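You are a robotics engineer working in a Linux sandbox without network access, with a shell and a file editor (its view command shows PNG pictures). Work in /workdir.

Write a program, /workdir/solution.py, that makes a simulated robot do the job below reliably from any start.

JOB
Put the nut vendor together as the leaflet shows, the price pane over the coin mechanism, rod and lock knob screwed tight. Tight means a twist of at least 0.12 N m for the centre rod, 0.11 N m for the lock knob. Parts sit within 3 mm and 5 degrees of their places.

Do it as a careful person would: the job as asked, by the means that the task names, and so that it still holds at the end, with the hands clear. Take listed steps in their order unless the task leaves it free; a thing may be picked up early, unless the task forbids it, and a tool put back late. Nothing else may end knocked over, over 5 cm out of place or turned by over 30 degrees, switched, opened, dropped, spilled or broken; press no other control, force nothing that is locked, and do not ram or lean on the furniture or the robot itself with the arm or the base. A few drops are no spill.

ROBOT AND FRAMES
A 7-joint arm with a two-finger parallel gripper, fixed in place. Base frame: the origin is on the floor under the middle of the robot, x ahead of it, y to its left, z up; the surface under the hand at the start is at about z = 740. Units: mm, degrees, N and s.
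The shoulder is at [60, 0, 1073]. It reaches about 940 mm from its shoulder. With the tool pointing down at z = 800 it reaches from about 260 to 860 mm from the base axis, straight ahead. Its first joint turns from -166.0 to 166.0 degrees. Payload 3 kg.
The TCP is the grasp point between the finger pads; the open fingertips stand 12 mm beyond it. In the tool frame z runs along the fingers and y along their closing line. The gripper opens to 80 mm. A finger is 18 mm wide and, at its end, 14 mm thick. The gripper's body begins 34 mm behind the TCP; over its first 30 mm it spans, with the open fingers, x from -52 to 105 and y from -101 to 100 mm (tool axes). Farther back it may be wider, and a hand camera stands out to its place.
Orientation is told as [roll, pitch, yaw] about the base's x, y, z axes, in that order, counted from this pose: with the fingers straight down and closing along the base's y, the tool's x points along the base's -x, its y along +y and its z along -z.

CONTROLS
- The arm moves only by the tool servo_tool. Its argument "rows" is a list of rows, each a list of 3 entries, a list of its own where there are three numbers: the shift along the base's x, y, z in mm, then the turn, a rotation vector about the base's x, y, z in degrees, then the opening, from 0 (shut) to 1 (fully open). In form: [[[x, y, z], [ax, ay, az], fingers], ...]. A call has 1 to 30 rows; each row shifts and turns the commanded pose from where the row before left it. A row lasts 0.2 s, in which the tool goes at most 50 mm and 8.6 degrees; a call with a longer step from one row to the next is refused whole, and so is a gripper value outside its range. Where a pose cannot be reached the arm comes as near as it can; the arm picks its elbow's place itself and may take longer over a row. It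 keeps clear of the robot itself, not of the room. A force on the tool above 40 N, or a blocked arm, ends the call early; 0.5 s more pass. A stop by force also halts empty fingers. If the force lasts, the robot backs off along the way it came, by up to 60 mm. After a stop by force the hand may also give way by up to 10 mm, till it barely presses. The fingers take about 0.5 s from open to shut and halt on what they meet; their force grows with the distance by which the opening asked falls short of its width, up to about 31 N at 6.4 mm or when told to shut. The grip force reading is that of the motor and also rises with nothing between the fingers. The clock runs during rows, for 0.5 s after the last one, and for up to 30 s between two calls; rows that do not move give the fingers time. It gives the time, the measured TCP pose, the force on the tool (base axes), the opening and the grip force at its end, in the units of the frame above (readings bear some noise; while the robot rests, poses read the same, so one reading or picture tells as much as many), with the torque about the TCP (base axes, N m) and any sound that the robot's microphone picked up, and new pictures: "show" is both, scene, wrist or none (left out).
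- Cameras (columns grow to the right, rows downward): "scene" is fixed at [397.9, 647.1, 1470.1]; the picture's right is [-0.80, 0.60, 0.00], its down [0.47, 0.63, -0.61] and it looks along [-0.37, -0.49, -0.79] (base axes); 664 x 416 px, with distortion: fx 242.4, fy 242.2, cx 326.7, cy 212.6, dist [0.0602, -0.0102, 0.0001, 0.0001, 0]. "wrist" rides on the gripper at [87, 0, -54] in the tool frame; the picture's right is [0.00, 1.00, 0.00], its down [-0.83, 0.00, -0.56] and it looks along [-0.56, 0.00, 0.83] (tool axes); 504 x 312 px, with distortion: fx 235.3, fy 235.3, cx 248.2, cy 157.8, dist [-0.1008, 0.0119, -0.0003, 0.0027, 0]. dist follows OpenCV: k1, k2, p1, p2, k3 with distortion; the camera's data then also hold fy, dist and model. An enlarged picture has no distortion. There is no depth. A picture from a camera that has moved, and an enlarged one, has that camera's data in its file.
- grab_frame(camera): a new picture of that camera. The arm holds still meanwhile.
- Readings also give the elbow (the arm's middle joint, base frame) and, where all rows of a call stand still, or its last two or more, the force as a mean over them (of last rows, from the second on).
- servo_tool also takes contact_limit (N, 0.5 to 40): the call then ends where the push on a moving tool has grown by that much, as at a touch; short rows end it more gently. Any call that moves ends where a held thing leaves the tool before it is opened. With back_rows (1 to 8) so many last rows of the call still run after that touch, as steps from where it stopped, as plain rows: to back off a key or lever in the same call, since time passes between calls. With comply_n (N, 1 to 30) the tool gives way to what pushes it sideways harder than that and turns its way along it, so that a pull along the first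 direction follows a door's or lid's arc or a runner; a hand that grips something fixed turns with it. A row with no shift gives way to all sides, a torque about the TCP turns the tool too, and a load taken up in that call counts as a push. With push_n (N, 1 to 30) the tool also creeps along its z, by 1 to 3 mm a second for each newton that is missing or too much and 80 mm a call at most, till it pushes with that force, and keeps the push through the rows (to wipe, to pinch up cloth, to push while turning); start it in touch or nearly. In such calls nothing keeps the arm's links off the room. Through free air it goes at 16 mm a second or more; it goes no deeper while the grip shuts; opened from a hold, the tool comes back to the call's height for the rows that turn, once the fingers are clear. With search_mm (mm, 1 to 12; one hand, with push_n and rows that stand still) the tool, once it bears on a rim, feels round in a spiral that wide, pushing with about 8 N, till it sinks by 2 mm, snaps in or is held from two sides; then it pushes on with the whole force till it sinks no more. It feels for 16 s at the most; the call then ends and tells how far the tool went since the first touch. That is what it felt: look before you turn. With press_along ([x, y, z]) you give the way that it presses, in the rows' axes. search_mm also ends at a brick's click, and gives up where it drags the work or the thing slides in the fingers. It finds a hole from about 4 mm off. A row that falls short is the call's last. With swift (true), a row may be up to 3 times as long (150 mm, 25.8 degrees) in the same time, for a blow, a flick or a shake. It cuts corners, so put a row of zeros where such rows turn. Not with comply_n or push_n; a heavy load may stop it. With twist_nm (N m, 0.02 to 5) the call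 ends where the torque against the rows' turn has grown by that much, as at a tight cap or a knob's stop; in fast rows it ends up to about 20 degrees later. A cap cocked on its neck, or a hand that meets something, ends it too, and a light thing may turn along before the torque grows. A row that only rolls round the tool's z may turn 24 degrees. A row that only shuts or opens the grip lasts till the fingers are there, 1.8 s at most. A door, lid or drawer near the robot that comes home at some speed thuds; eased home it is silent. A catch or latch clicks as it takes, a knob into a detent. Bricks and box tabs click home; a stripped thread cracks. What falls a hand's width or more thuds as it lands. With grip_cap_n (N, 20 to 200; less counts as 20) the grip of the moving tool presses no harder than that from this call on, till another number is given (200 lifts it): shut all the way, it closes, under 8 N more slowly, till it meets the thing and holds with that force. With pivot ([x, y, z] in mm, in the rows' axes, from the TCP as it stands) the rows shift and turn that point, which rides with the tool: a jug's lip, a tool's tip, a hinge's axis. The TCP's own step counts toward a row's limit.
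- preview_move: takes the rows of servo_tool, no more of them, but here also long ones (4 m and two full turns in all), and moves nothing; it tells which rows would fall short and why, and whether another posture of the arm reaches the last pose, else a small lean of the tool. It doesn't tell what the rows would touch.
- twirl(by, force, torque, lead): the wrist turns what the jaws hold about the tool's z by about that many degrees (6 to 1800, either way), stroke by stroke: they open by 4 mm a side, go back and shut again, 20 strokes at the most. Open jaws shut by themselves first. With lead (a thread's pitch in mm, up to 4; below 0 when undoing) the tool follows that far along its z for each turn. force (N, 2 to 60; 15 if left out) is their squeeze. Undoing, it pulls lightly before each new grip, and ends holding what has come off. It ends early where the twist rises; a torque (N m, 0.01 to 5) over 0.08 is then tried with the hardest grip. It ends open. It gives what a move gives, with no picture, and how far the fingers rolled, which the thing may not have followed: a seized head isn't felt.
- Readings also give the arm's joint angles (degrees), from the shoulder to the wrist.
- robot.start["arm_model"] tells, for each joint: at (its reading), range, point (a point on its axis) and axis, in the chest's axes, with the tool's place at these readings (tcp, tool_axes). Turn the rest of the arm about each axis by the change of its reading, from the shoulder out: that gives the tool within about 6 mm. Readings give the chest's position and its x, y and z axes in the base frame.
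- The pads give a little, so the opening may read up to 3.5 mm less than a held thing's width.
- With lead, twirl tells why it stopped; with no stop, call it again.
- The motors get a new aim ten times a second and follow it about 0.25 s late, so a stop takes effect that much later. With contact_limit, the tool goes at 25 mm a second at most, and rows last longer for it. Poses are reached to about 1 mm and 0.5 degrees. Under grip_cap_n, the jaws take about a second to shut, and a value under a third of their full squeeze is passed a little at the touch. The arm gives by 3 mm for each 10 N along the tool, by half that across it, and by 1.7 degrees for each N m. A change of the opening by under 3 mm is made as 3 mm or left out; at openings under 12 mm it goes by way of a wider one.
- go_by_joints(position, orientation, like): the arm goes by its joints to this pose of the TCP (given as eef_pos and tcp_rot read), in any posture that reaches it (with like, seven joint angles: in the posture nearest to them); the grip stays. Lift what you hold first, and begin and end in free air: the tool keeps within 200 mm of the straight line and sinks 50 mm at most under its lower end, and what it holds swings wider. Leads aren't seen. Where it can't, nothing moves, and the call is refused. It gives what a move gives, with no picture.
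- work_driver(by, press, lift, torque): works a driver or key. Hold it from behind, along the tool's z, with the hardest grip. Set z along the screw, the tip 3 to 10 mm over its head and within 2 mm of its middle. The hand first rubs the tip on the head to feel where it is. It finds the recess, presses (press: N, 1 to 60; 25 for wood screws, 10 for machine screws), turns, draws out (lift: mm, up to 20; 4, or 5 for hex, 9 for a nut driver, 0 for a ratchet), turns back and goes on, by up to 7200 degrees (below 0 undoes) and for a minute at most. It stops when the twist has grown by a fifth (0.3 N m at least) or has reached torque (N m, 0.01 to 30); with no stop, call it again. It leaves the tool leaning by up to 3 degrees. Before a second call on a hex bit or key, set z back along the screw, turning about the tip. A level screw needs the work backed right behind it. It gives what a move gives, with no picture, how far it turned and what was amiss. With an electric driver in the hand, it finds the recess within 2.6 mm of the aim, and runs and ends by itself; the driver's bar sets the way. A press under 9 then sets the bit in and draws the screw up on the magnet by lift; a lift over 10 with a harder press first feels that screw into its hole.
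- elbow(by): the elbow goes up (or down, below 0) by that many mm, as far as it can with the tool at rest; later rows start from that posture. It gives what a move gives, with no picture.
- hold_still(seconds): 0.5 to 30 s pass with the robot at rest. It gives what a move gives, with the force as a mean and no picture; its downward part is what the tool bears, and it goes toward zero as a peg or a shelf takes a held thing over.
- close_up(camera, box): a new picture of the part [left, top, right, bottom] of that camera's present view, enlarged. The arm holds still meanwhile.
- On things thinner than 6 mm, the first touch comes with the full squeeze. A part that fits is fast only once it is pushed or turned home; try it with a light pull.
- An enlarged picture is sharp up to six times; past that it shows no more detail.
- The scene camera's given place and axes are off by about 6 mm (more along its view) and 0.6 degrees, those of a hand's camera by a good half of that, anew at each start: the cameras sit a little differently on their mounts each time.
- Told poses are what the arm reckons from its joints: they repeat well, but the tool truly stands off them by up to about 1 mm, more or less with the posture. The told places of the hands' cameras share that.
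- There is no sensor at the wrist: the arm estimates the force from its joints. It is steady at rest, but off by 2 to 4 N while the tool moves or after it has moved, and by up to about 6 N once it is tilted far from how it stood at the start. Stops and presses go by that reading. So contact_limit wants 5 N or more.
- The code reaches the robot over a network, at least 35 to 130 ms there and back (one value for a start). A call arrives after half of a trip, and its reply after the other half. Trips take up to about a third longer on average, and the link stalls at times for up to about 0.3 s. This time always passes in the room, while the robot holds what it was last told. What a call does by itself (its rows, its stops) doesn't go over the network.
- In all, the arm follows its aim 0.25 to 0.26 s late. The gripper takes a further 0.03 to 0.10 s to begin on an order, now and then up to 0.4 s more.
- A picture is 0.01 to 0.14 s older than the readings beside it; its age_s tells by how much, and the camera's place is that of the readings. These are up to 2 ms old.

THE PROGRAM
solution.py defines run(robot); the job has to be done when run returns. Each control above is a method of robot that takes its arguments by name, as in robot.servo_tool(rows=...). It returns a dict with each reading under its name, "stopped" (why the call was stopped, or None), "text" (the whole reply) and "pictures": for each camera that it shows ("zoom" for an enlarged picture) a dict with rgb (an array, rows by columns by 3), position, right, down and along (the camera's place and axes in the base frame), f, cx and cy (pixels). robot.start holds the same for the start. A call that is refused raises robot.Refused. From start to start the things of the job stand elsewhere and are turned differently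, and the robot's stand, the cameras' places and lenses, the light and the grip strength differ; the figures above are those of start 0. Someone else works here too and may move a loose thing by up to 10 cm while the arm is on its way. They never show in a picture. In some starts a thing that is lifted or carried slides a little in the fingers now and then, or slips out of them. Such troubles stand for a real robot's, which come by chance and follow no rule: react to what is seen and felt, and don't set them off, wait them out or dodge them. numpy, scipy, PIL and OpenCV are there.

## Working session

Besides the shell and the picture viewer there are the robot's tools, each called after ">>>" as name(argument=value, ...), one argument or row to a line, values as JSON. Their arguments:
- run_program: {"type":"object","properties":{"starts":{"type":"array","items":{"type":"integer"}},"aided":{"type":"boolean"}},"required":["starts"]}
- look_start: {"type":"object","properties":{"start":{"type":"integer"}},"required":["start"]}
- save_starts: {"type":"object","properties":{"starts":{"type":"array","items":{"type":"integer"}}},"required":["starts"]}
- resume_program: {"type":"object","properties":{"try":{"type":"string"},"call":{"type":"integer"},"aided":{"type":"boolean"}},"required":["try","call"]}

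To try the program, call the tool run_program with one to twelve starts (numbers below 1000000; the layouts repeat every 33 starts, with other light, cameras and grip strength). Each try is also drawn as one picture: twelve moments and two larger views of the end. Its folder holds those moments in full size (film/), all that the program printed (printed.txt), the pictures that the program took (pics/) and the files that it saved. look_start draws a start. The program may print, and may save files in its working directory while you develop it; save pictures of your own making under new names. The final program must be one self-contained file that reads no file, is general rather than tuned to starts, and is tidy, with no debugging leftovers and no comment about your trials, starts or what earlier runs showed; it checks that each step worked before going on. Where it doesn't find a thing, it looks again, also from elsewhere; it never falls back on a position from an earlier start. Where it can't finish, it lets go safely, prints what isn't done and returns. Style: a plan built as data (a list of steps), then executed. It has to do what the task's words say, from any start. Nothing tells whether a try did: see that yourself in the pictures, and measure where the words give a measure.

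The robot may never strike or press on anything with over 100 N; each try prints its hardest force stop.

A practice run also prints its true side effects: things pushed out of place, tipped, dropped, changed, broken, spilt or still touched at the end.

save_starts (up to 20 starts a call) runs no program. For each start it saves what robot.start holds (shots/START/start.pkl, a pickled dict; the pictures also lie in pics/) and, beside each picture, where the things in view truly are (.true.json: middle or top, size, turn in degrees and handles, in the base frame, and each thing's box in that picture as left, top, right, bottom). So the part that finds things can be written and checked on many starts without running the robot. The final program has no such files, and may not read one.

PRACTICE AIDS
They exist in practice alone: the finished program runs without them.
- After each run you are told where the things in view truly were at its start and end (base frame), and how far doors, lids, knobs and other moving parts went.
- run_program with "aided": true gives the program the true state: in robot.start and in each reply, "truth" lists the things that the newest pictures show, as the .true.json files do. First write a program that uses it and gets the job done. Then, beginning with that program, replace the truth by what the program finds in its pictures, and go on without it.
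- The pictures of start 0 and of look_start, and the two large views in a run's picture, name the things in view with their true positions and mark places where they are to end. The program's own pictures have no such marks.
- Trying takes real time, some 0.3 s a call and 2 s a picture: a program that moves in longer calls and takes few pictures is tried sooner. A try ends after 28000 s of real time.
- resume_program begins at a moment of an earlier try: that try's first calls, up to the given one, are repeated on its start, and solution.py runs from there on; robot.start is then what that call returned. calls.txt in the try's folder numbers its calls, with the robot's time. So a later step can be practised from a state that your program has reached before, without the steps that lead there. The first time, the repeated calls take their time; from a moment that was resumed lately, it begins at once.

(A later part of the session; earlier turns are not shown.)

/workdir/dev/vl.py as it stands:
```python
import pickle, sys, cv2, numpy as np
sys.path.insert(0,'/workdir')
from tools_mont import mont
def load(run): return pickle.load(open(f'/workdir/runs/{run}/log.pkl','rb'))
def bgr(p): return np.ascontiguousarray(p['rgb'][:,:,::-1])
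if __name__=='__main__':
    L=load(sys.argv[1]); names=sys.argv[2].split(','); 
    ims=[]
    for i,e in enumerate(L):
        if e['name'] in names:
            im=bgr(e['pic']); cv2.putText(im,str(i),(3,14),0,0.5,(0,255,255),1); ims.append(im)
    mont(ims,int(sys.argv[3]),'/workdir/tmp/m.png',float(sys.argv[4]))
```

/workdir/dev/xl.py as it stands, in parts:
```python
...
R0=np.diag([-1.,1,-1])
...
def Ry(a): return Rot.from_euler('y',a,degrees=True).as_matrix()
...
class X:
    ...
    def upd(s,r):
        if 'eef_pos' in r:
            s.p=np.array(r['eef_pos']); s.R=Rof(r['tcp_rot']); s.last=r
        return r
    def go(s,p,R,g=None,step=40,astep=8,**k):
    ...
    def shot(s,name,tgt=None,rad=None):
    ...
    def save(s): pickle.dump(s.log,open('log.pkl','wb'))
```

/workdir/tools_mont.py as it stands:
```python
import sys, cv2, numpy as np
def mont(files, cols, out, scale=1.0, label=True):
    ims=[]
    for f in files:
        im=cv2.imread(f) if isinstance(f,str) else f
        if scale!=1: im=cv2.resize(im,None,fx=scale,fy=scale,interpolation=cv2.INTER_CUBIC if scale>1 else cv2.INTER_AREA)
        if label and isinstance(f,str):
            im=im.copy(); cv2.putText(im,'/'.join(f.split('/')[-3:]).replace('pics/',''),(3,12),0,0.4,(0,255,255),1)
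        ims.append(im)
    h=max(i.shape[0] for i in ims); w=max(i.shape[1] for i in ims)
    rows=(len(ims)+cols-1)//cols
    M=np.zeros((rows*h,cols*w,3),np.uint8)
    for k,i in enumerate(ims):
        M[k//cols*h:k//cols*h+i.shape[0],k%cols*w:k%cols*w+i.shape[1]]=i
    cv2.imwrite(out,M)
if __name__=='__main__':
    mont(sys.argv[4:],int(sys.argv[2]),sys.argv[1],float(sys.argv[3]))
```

View /workdir/tmp/m1.png

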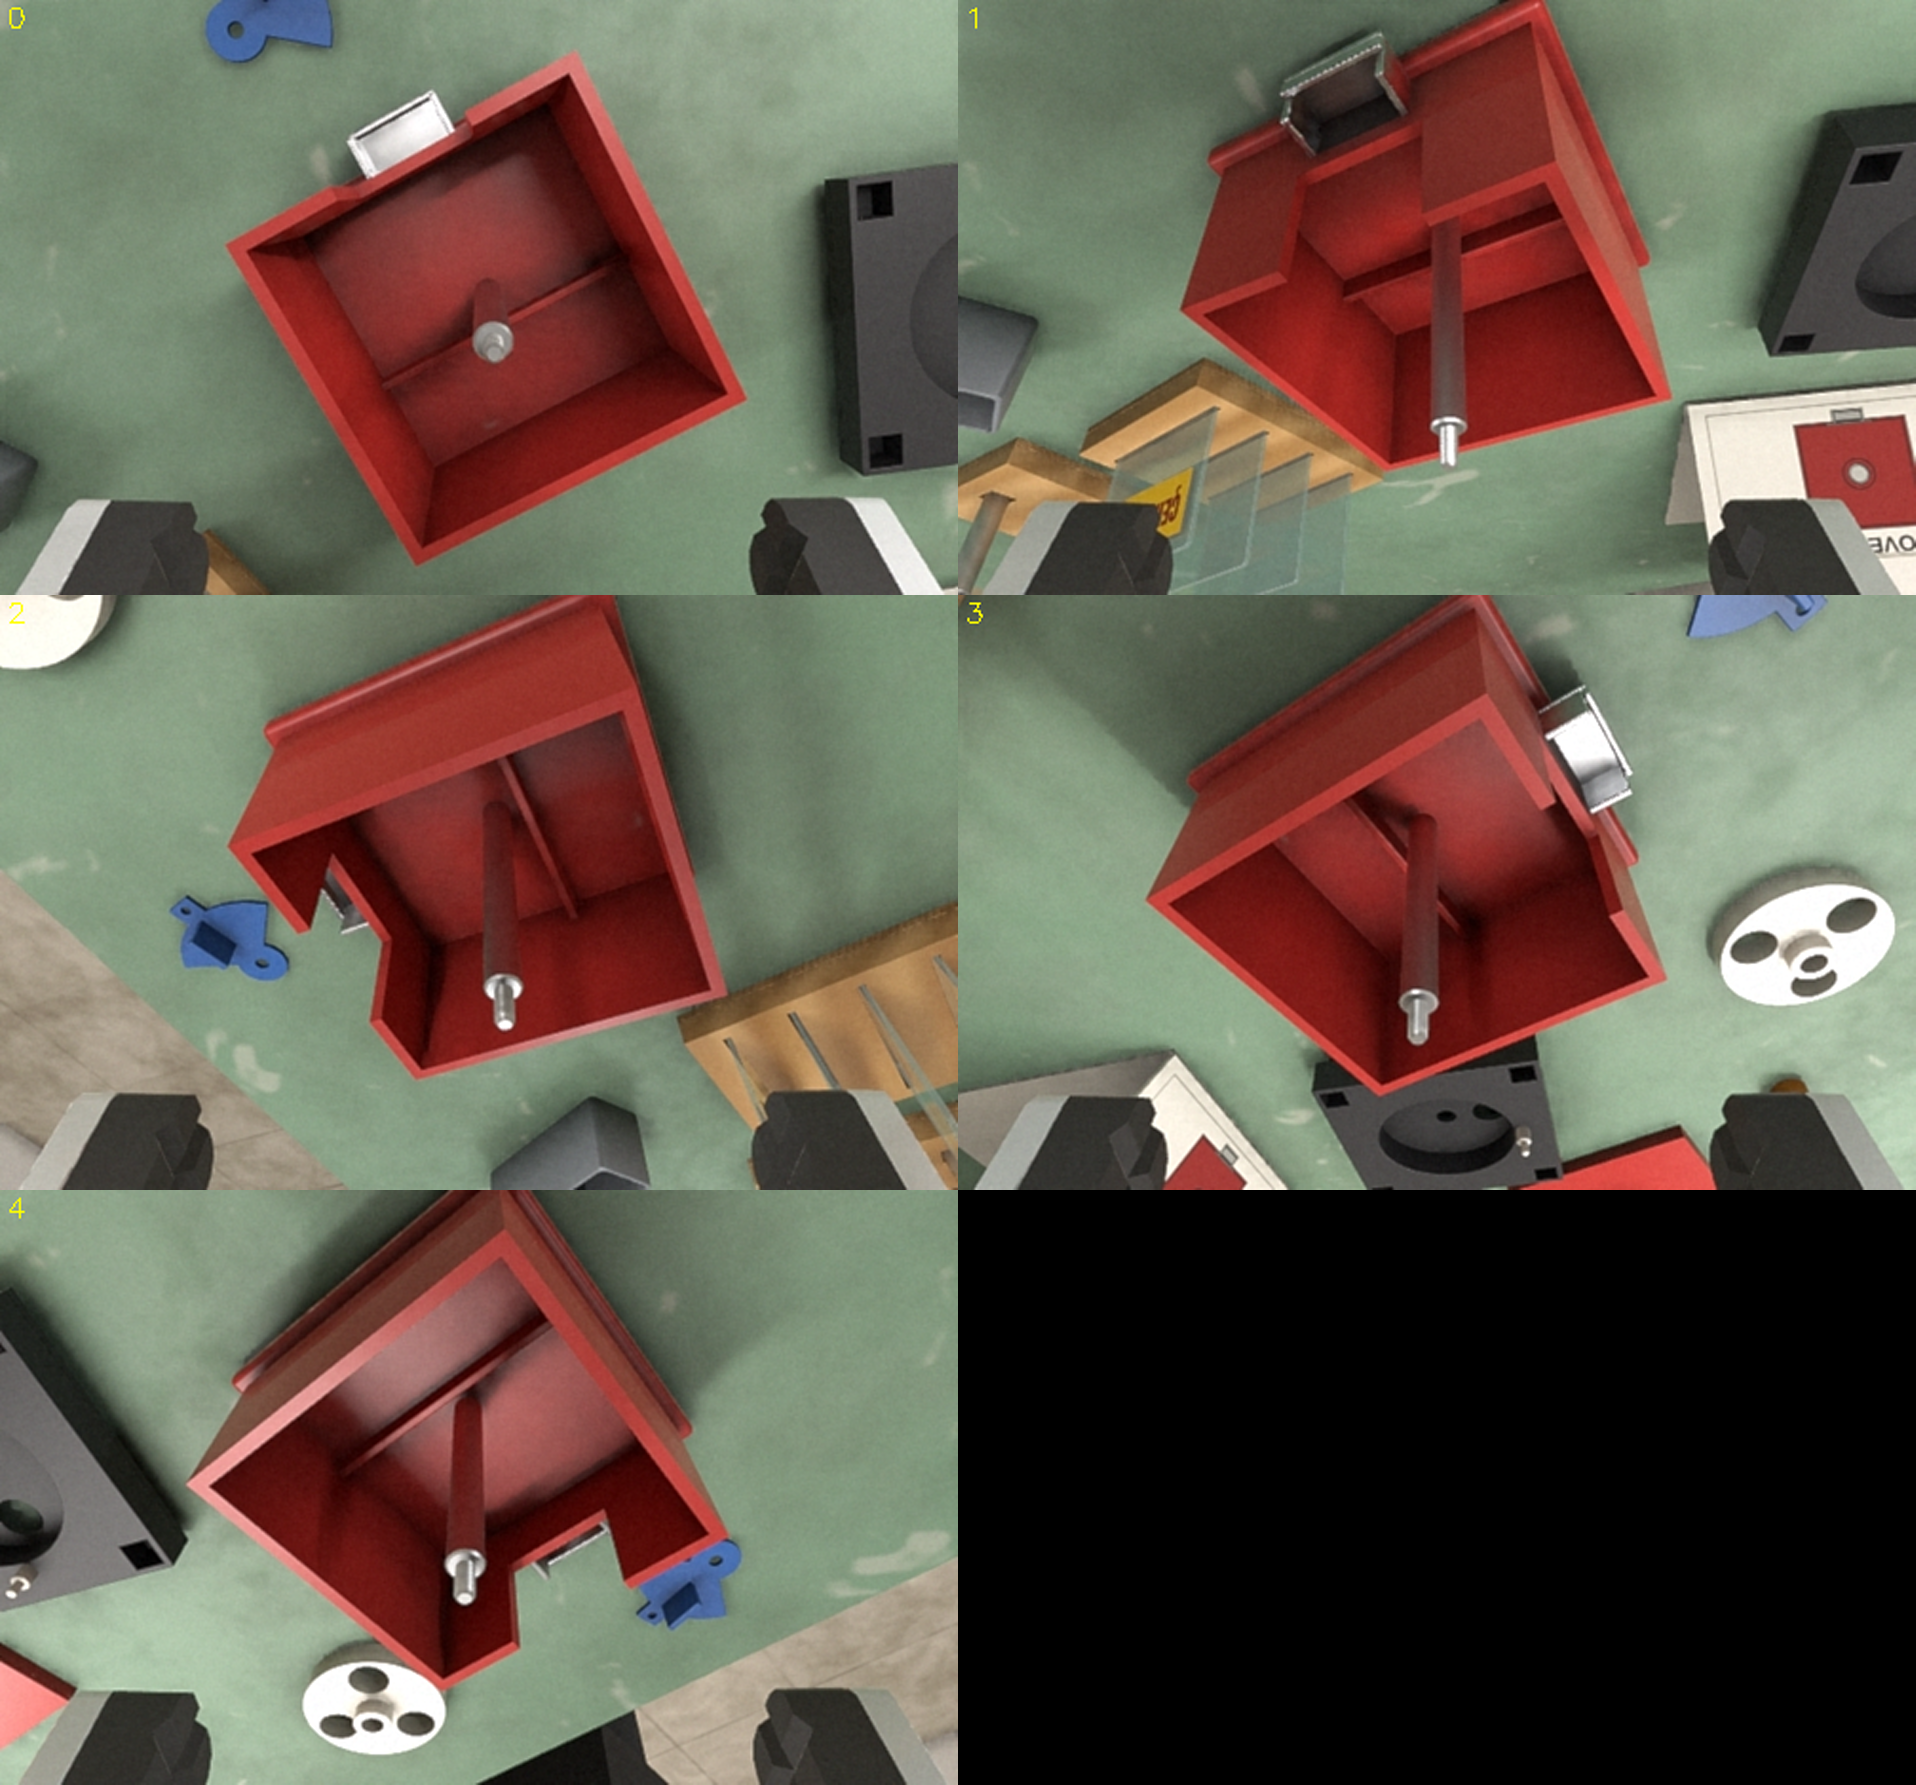

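View /workdir/tmp/m2.png

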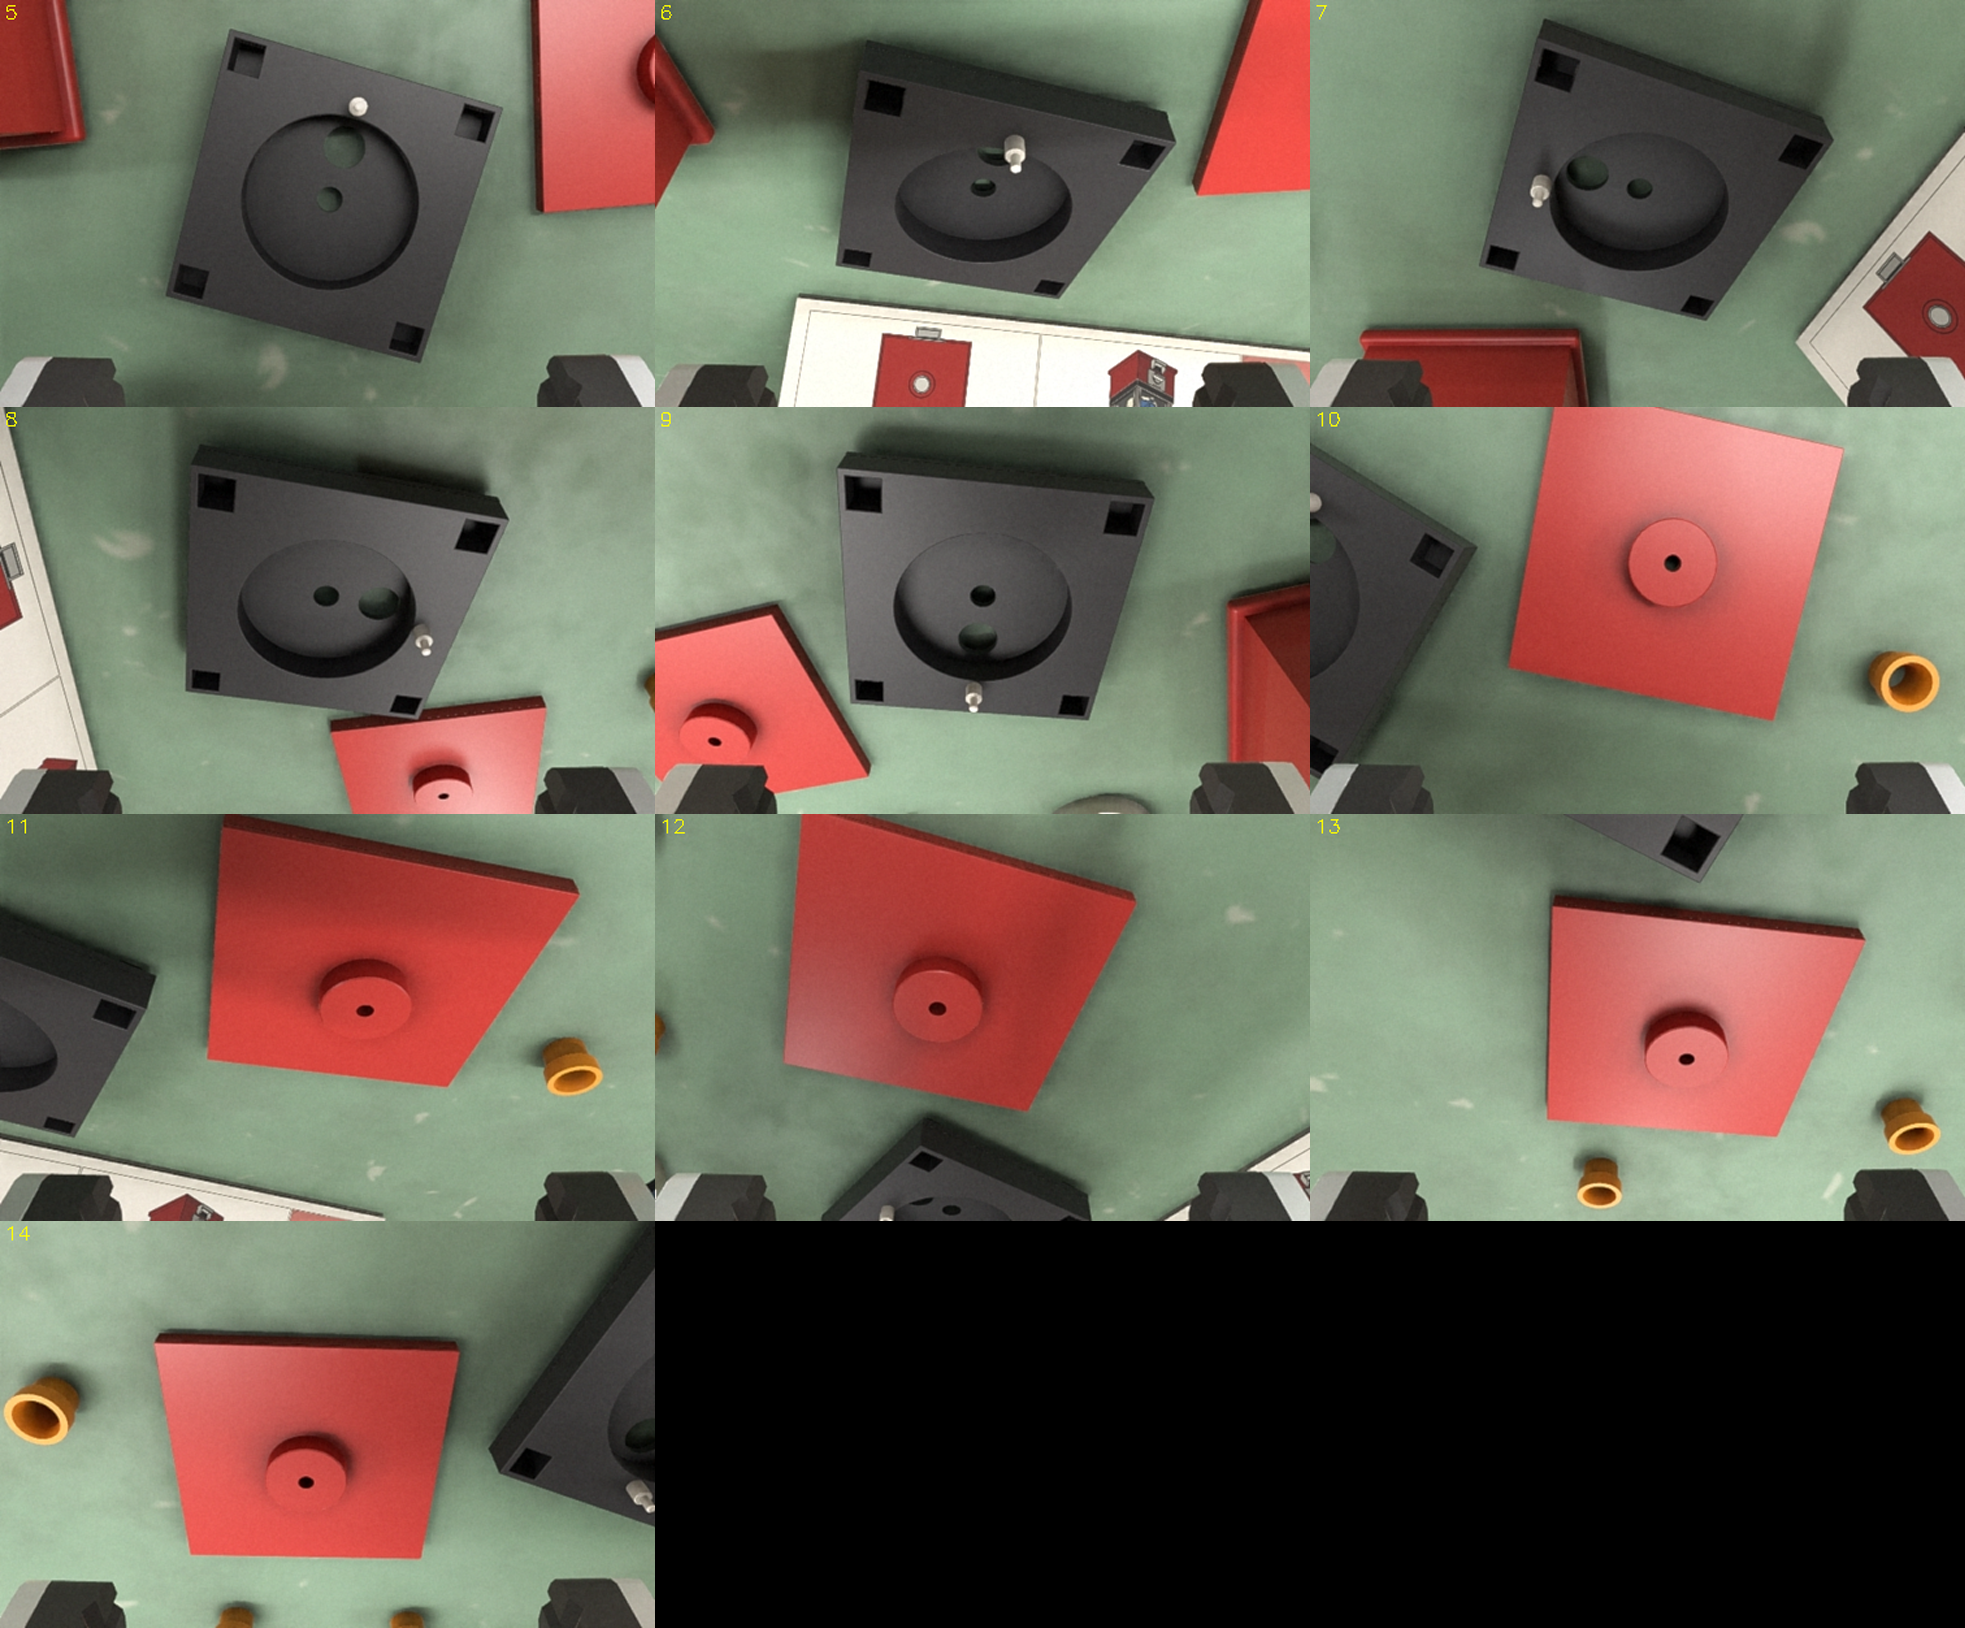

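```bash
cd /workdir; python3 dev/vl.py 006_start7 wheel,sleeve,cover,knob 4 0.98; cp tmp/m.png tmp/m1.png;  python3 dev/vl.py 006_start7 drawer,mech 3 1.3; cp tmp/m.png tmp/m2.png; python3 dev/vl.py 006_start7 posts,panes 3 1.3; cp tmp/m.png tmp/m3.png
```

```text
(no output)
```

View /workdir/tmp/m1.png

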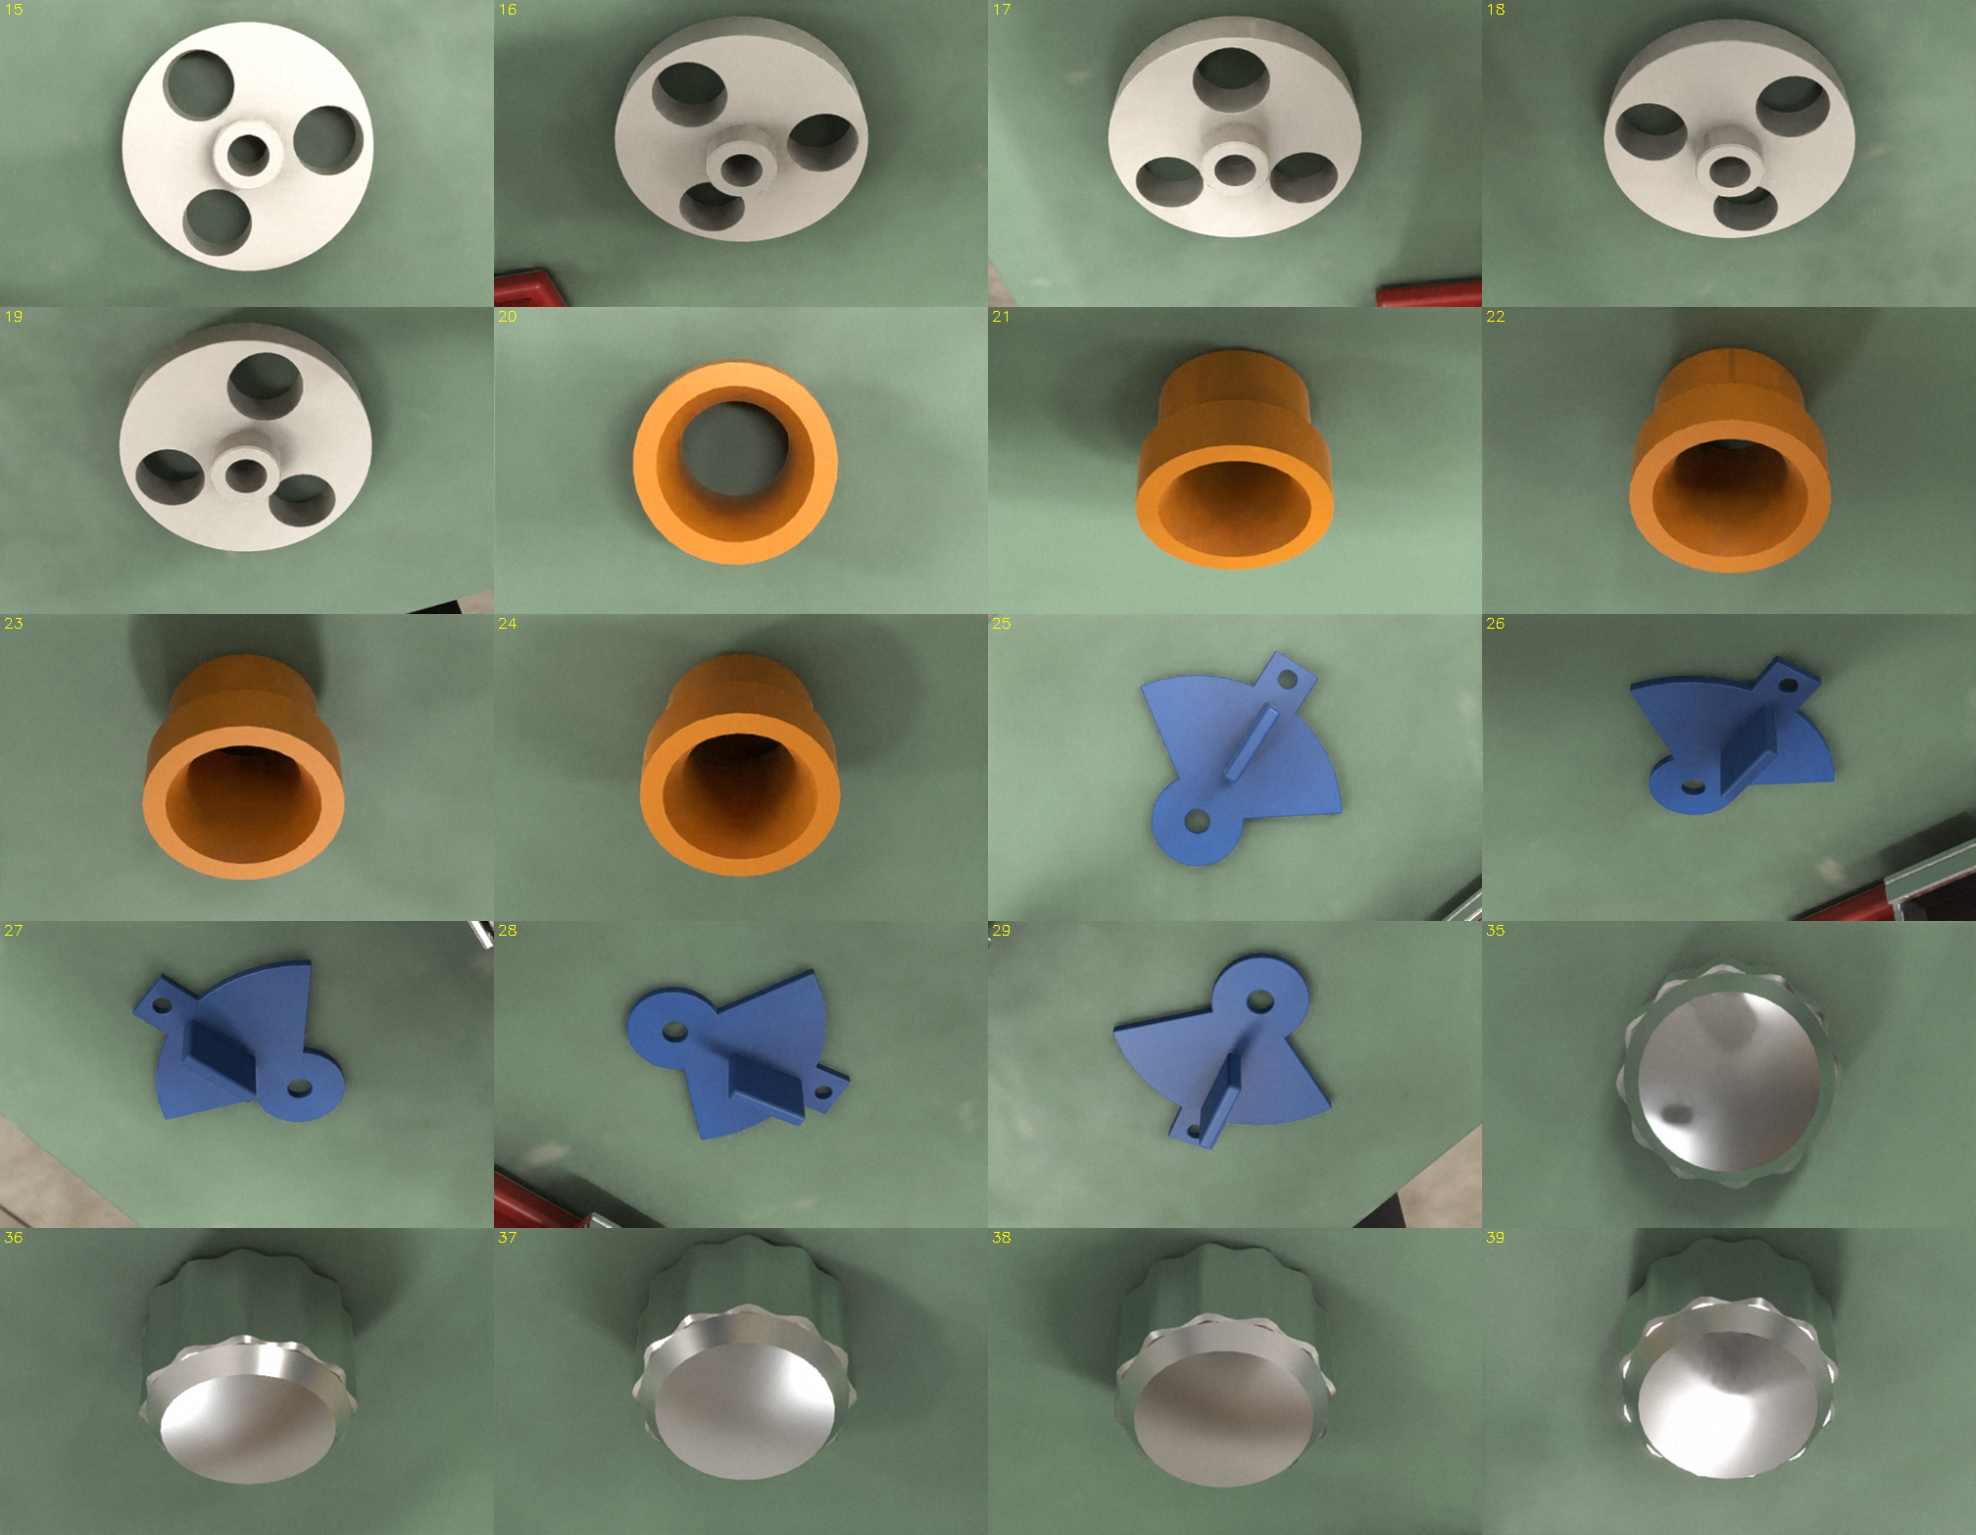

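View /workdir/tmp/m2.png

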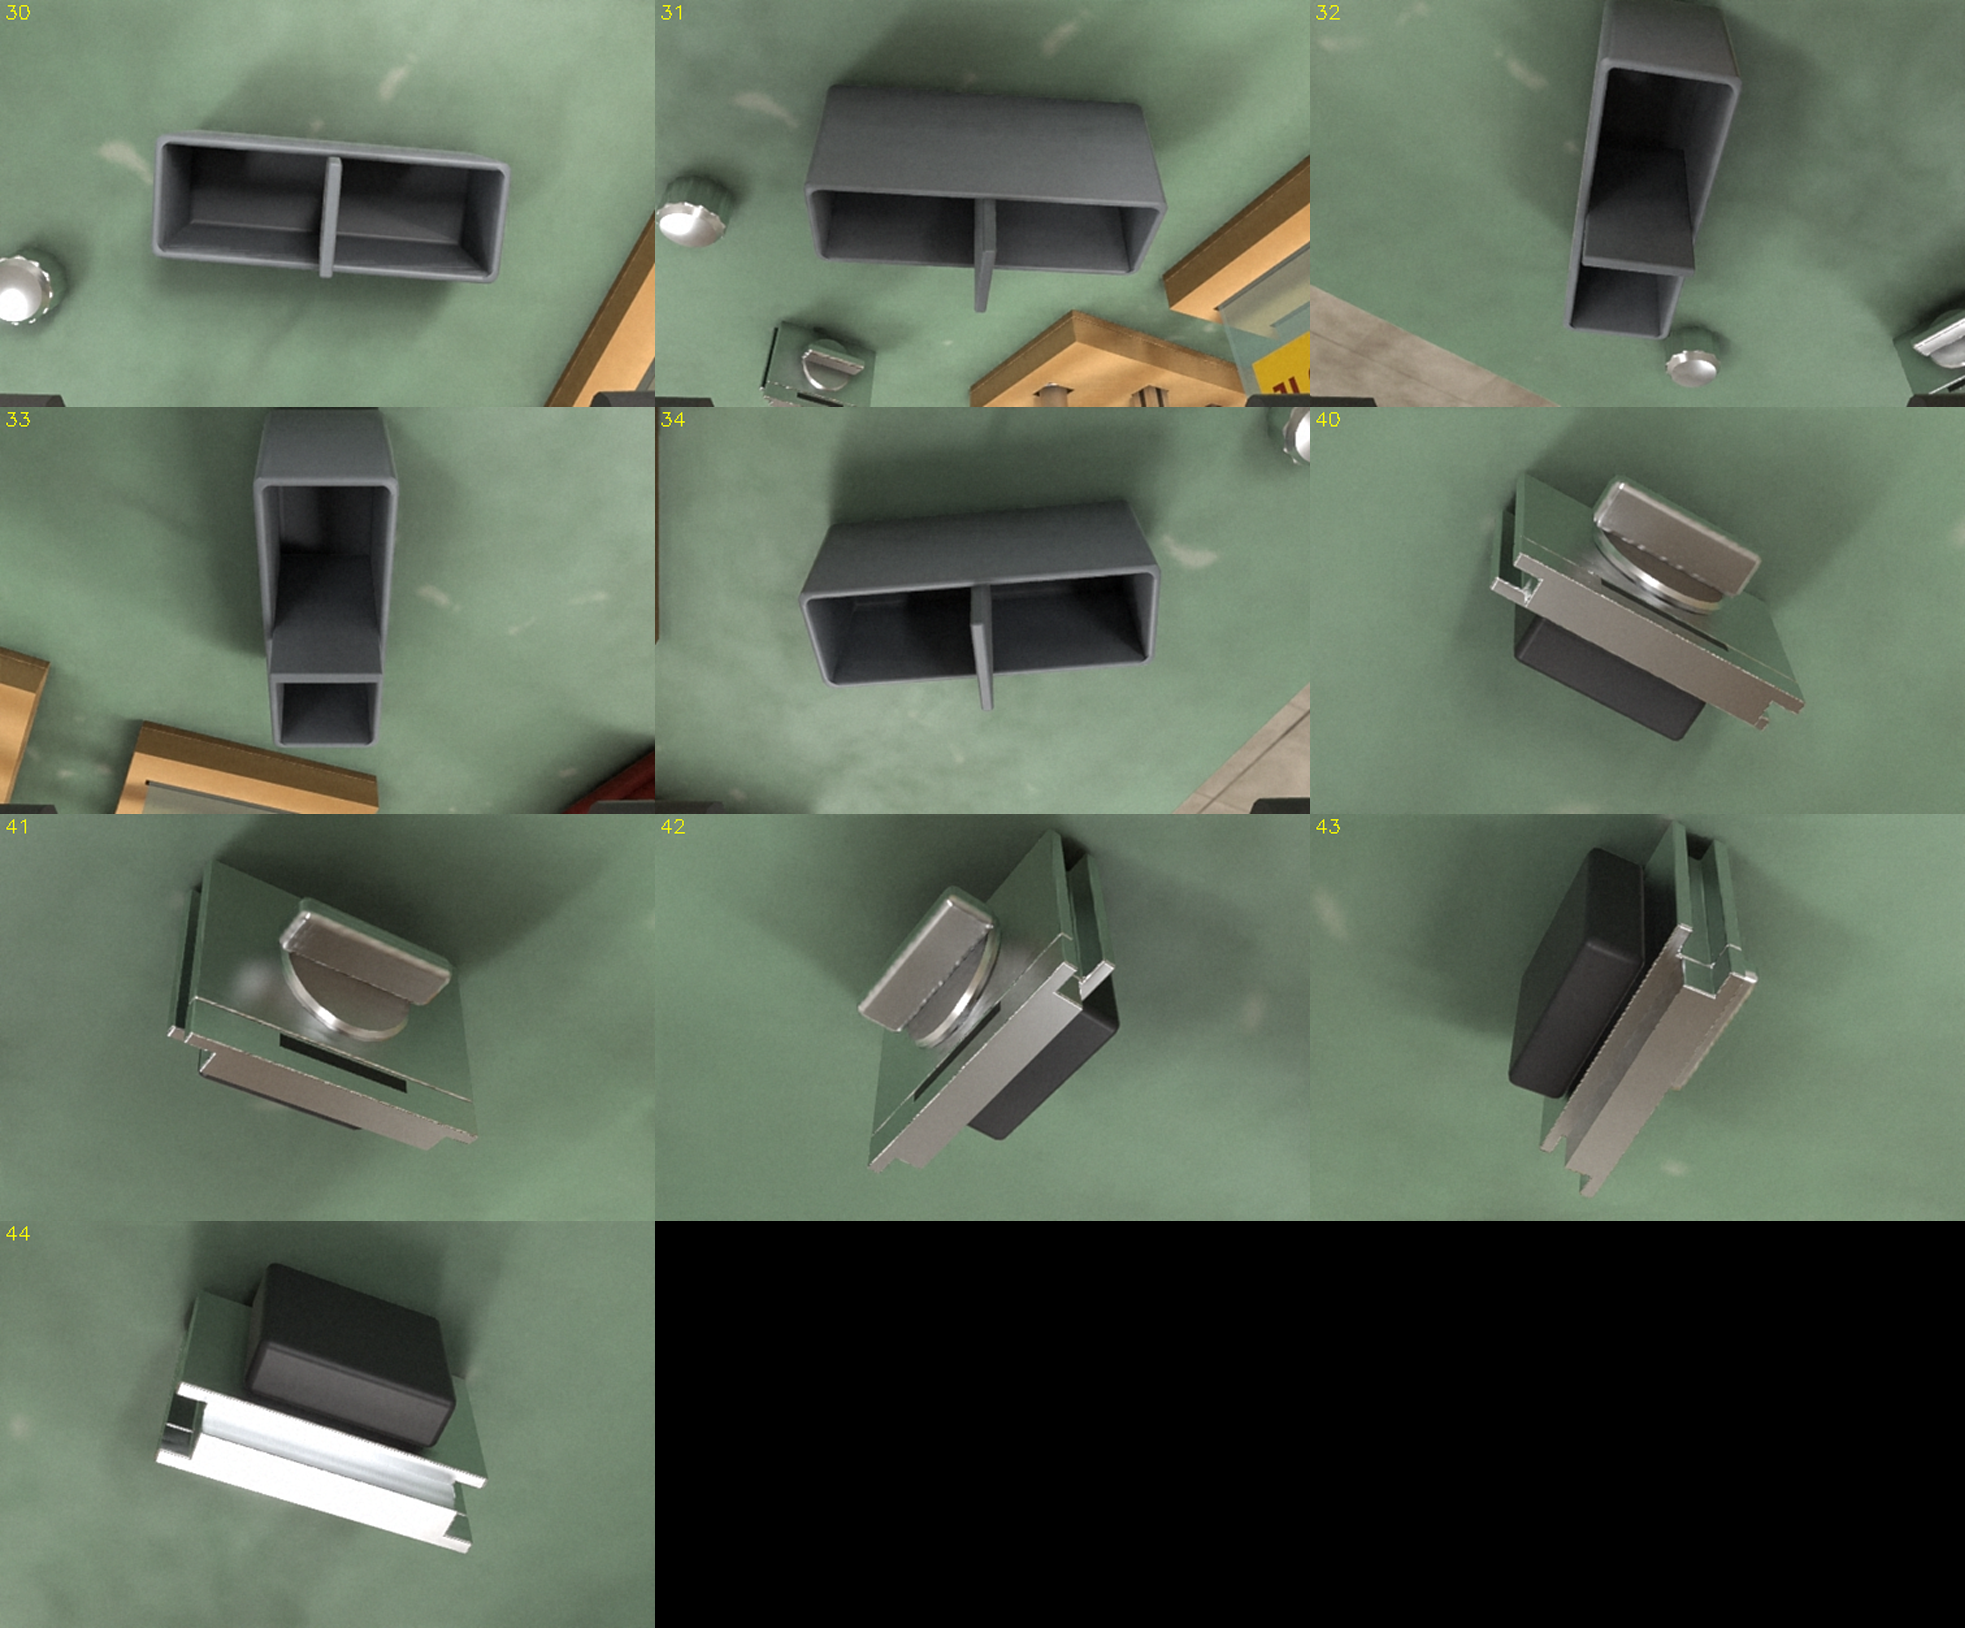

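View /workdir/tmp/m3.png

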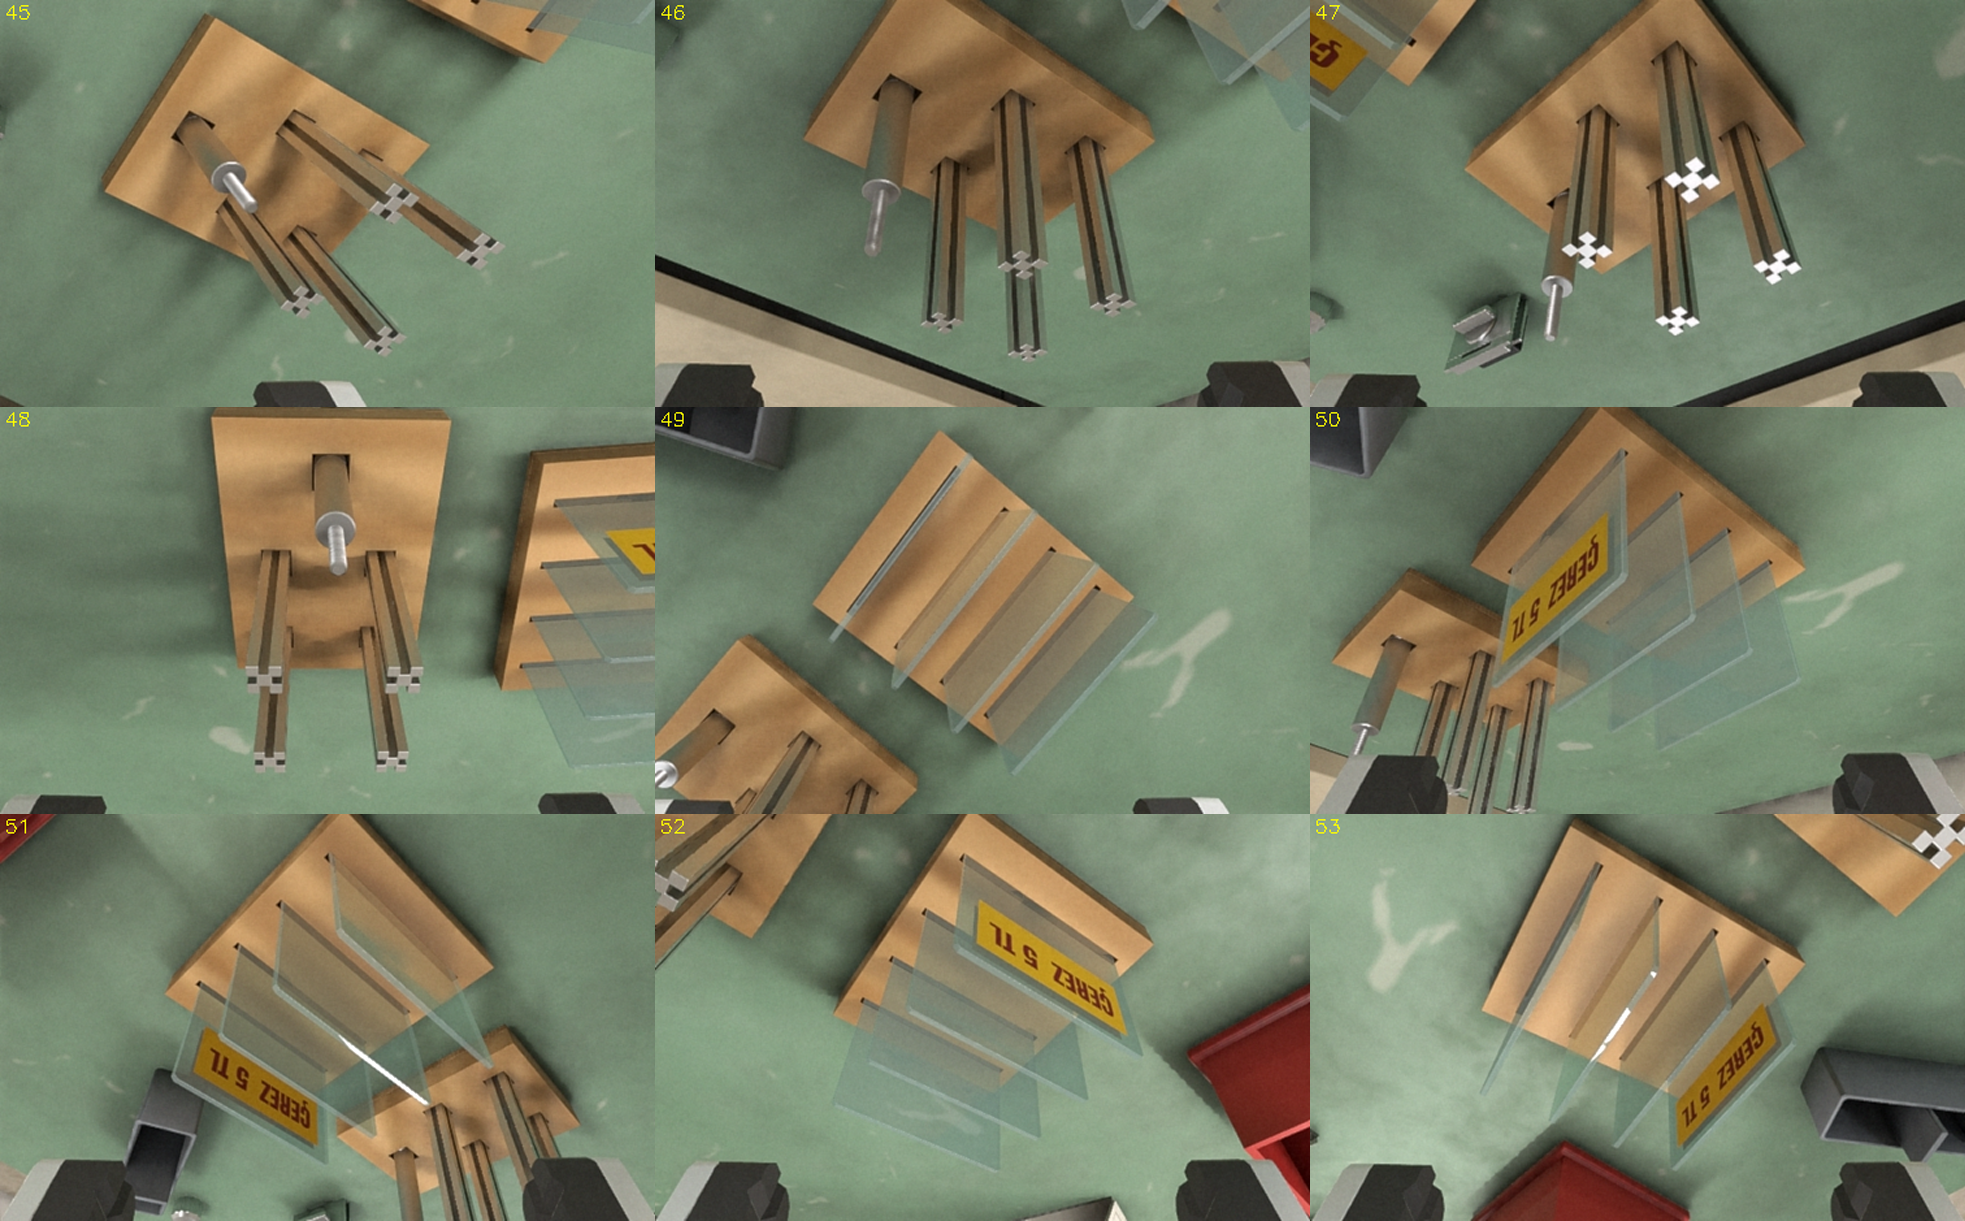

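```bash
cd /workdir; cat > solution.py <<'E'
import sys; sys.path.insert(0,'/workdir/dev')
from xl import *
def run(robot):
    x=X(robot); t=time.time()
    def z(name,box):
        pic=robot.close_up(camera='wrist',box=box)['pictures']['zoom']
        print(box,pic['rgb'].shape,pic['f'],pic['cx'],pic['cy'])
        x.log.append(dict(name=name,pic=pic,p=x.p.copy(),R=x.R.copy(),w=x.last['width']))
    x.shot('raw')
    for b in [[0,0,504,312],[100,0,412,312],[200,0,300,312],[0,100,504,200],[200,100,300,200],[150,100,250,162],[150.5,100.5,250.5,162.5],[150,100,170,112]]:
        try: z('box',b)
        except robot.Refused as e: print(b,e)
    # leaflet steps 4,5
    x.go((571,-10,966),Ry(-38)@R0); x.shot('raw')
    for b in [[100,130,184,182],[160,130,244,182],[100,165,184,217],[160,165,244,217],[220,165,304,217],[280,165,364,217],[280,120,364,172]]: z('leaf',b)
    x.go((420,160,900),R0)
    for g in [1,0.5,0.2,0]:
        x.upd(robot.servo_tool(rows=[[[0,0,0],[0,0,0],g]])); print(g,x.last['width'],x.last['finger_force'])
        z('fing',[60,180,440,312])
    x.upd(robot.servo_tool(rows=[[[0,0,0],[0,0,0],1]]))
    z('fing2',[70,210,200,300]); z('fing2',[310,210,440,300])
    x.save()
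    # fine motion
    rng=np.random.default_rng(0)
    x.go((450,-240,1000),R0); c=x.p.copy()
    def mv(d,n=1,**k):
        nonlocal c
        d=np.array(d,float); c=c+d
        r=x.upd(robot.servo_tool(rows=[[(d/n).tolist(),[0,0,0],1]]*n,**k)); print(d,n,'err',np.round(x.p-c,1),r['tcp_rot'],r['force'],r['clock'])
    for i in range(3):
        mv((0,0,-20),3); mv((0,0,-5),2); mv((0,0,-5),2); mv((0,0,0),3); mv((0,0,30),2)
    for ax in (0,1):
        for s in (1,-1):
            for i in range(8): mv(np.eye(3)[ax]*0.3*s)
    for i in range(6): mv((0,0,-2),1,contact_limit=8)
    for i in range(6): mv((0,0.3,-2),1)
    for i in range(6): mv((0.3,0,-2),1)
E
```

```text
(no output)
```

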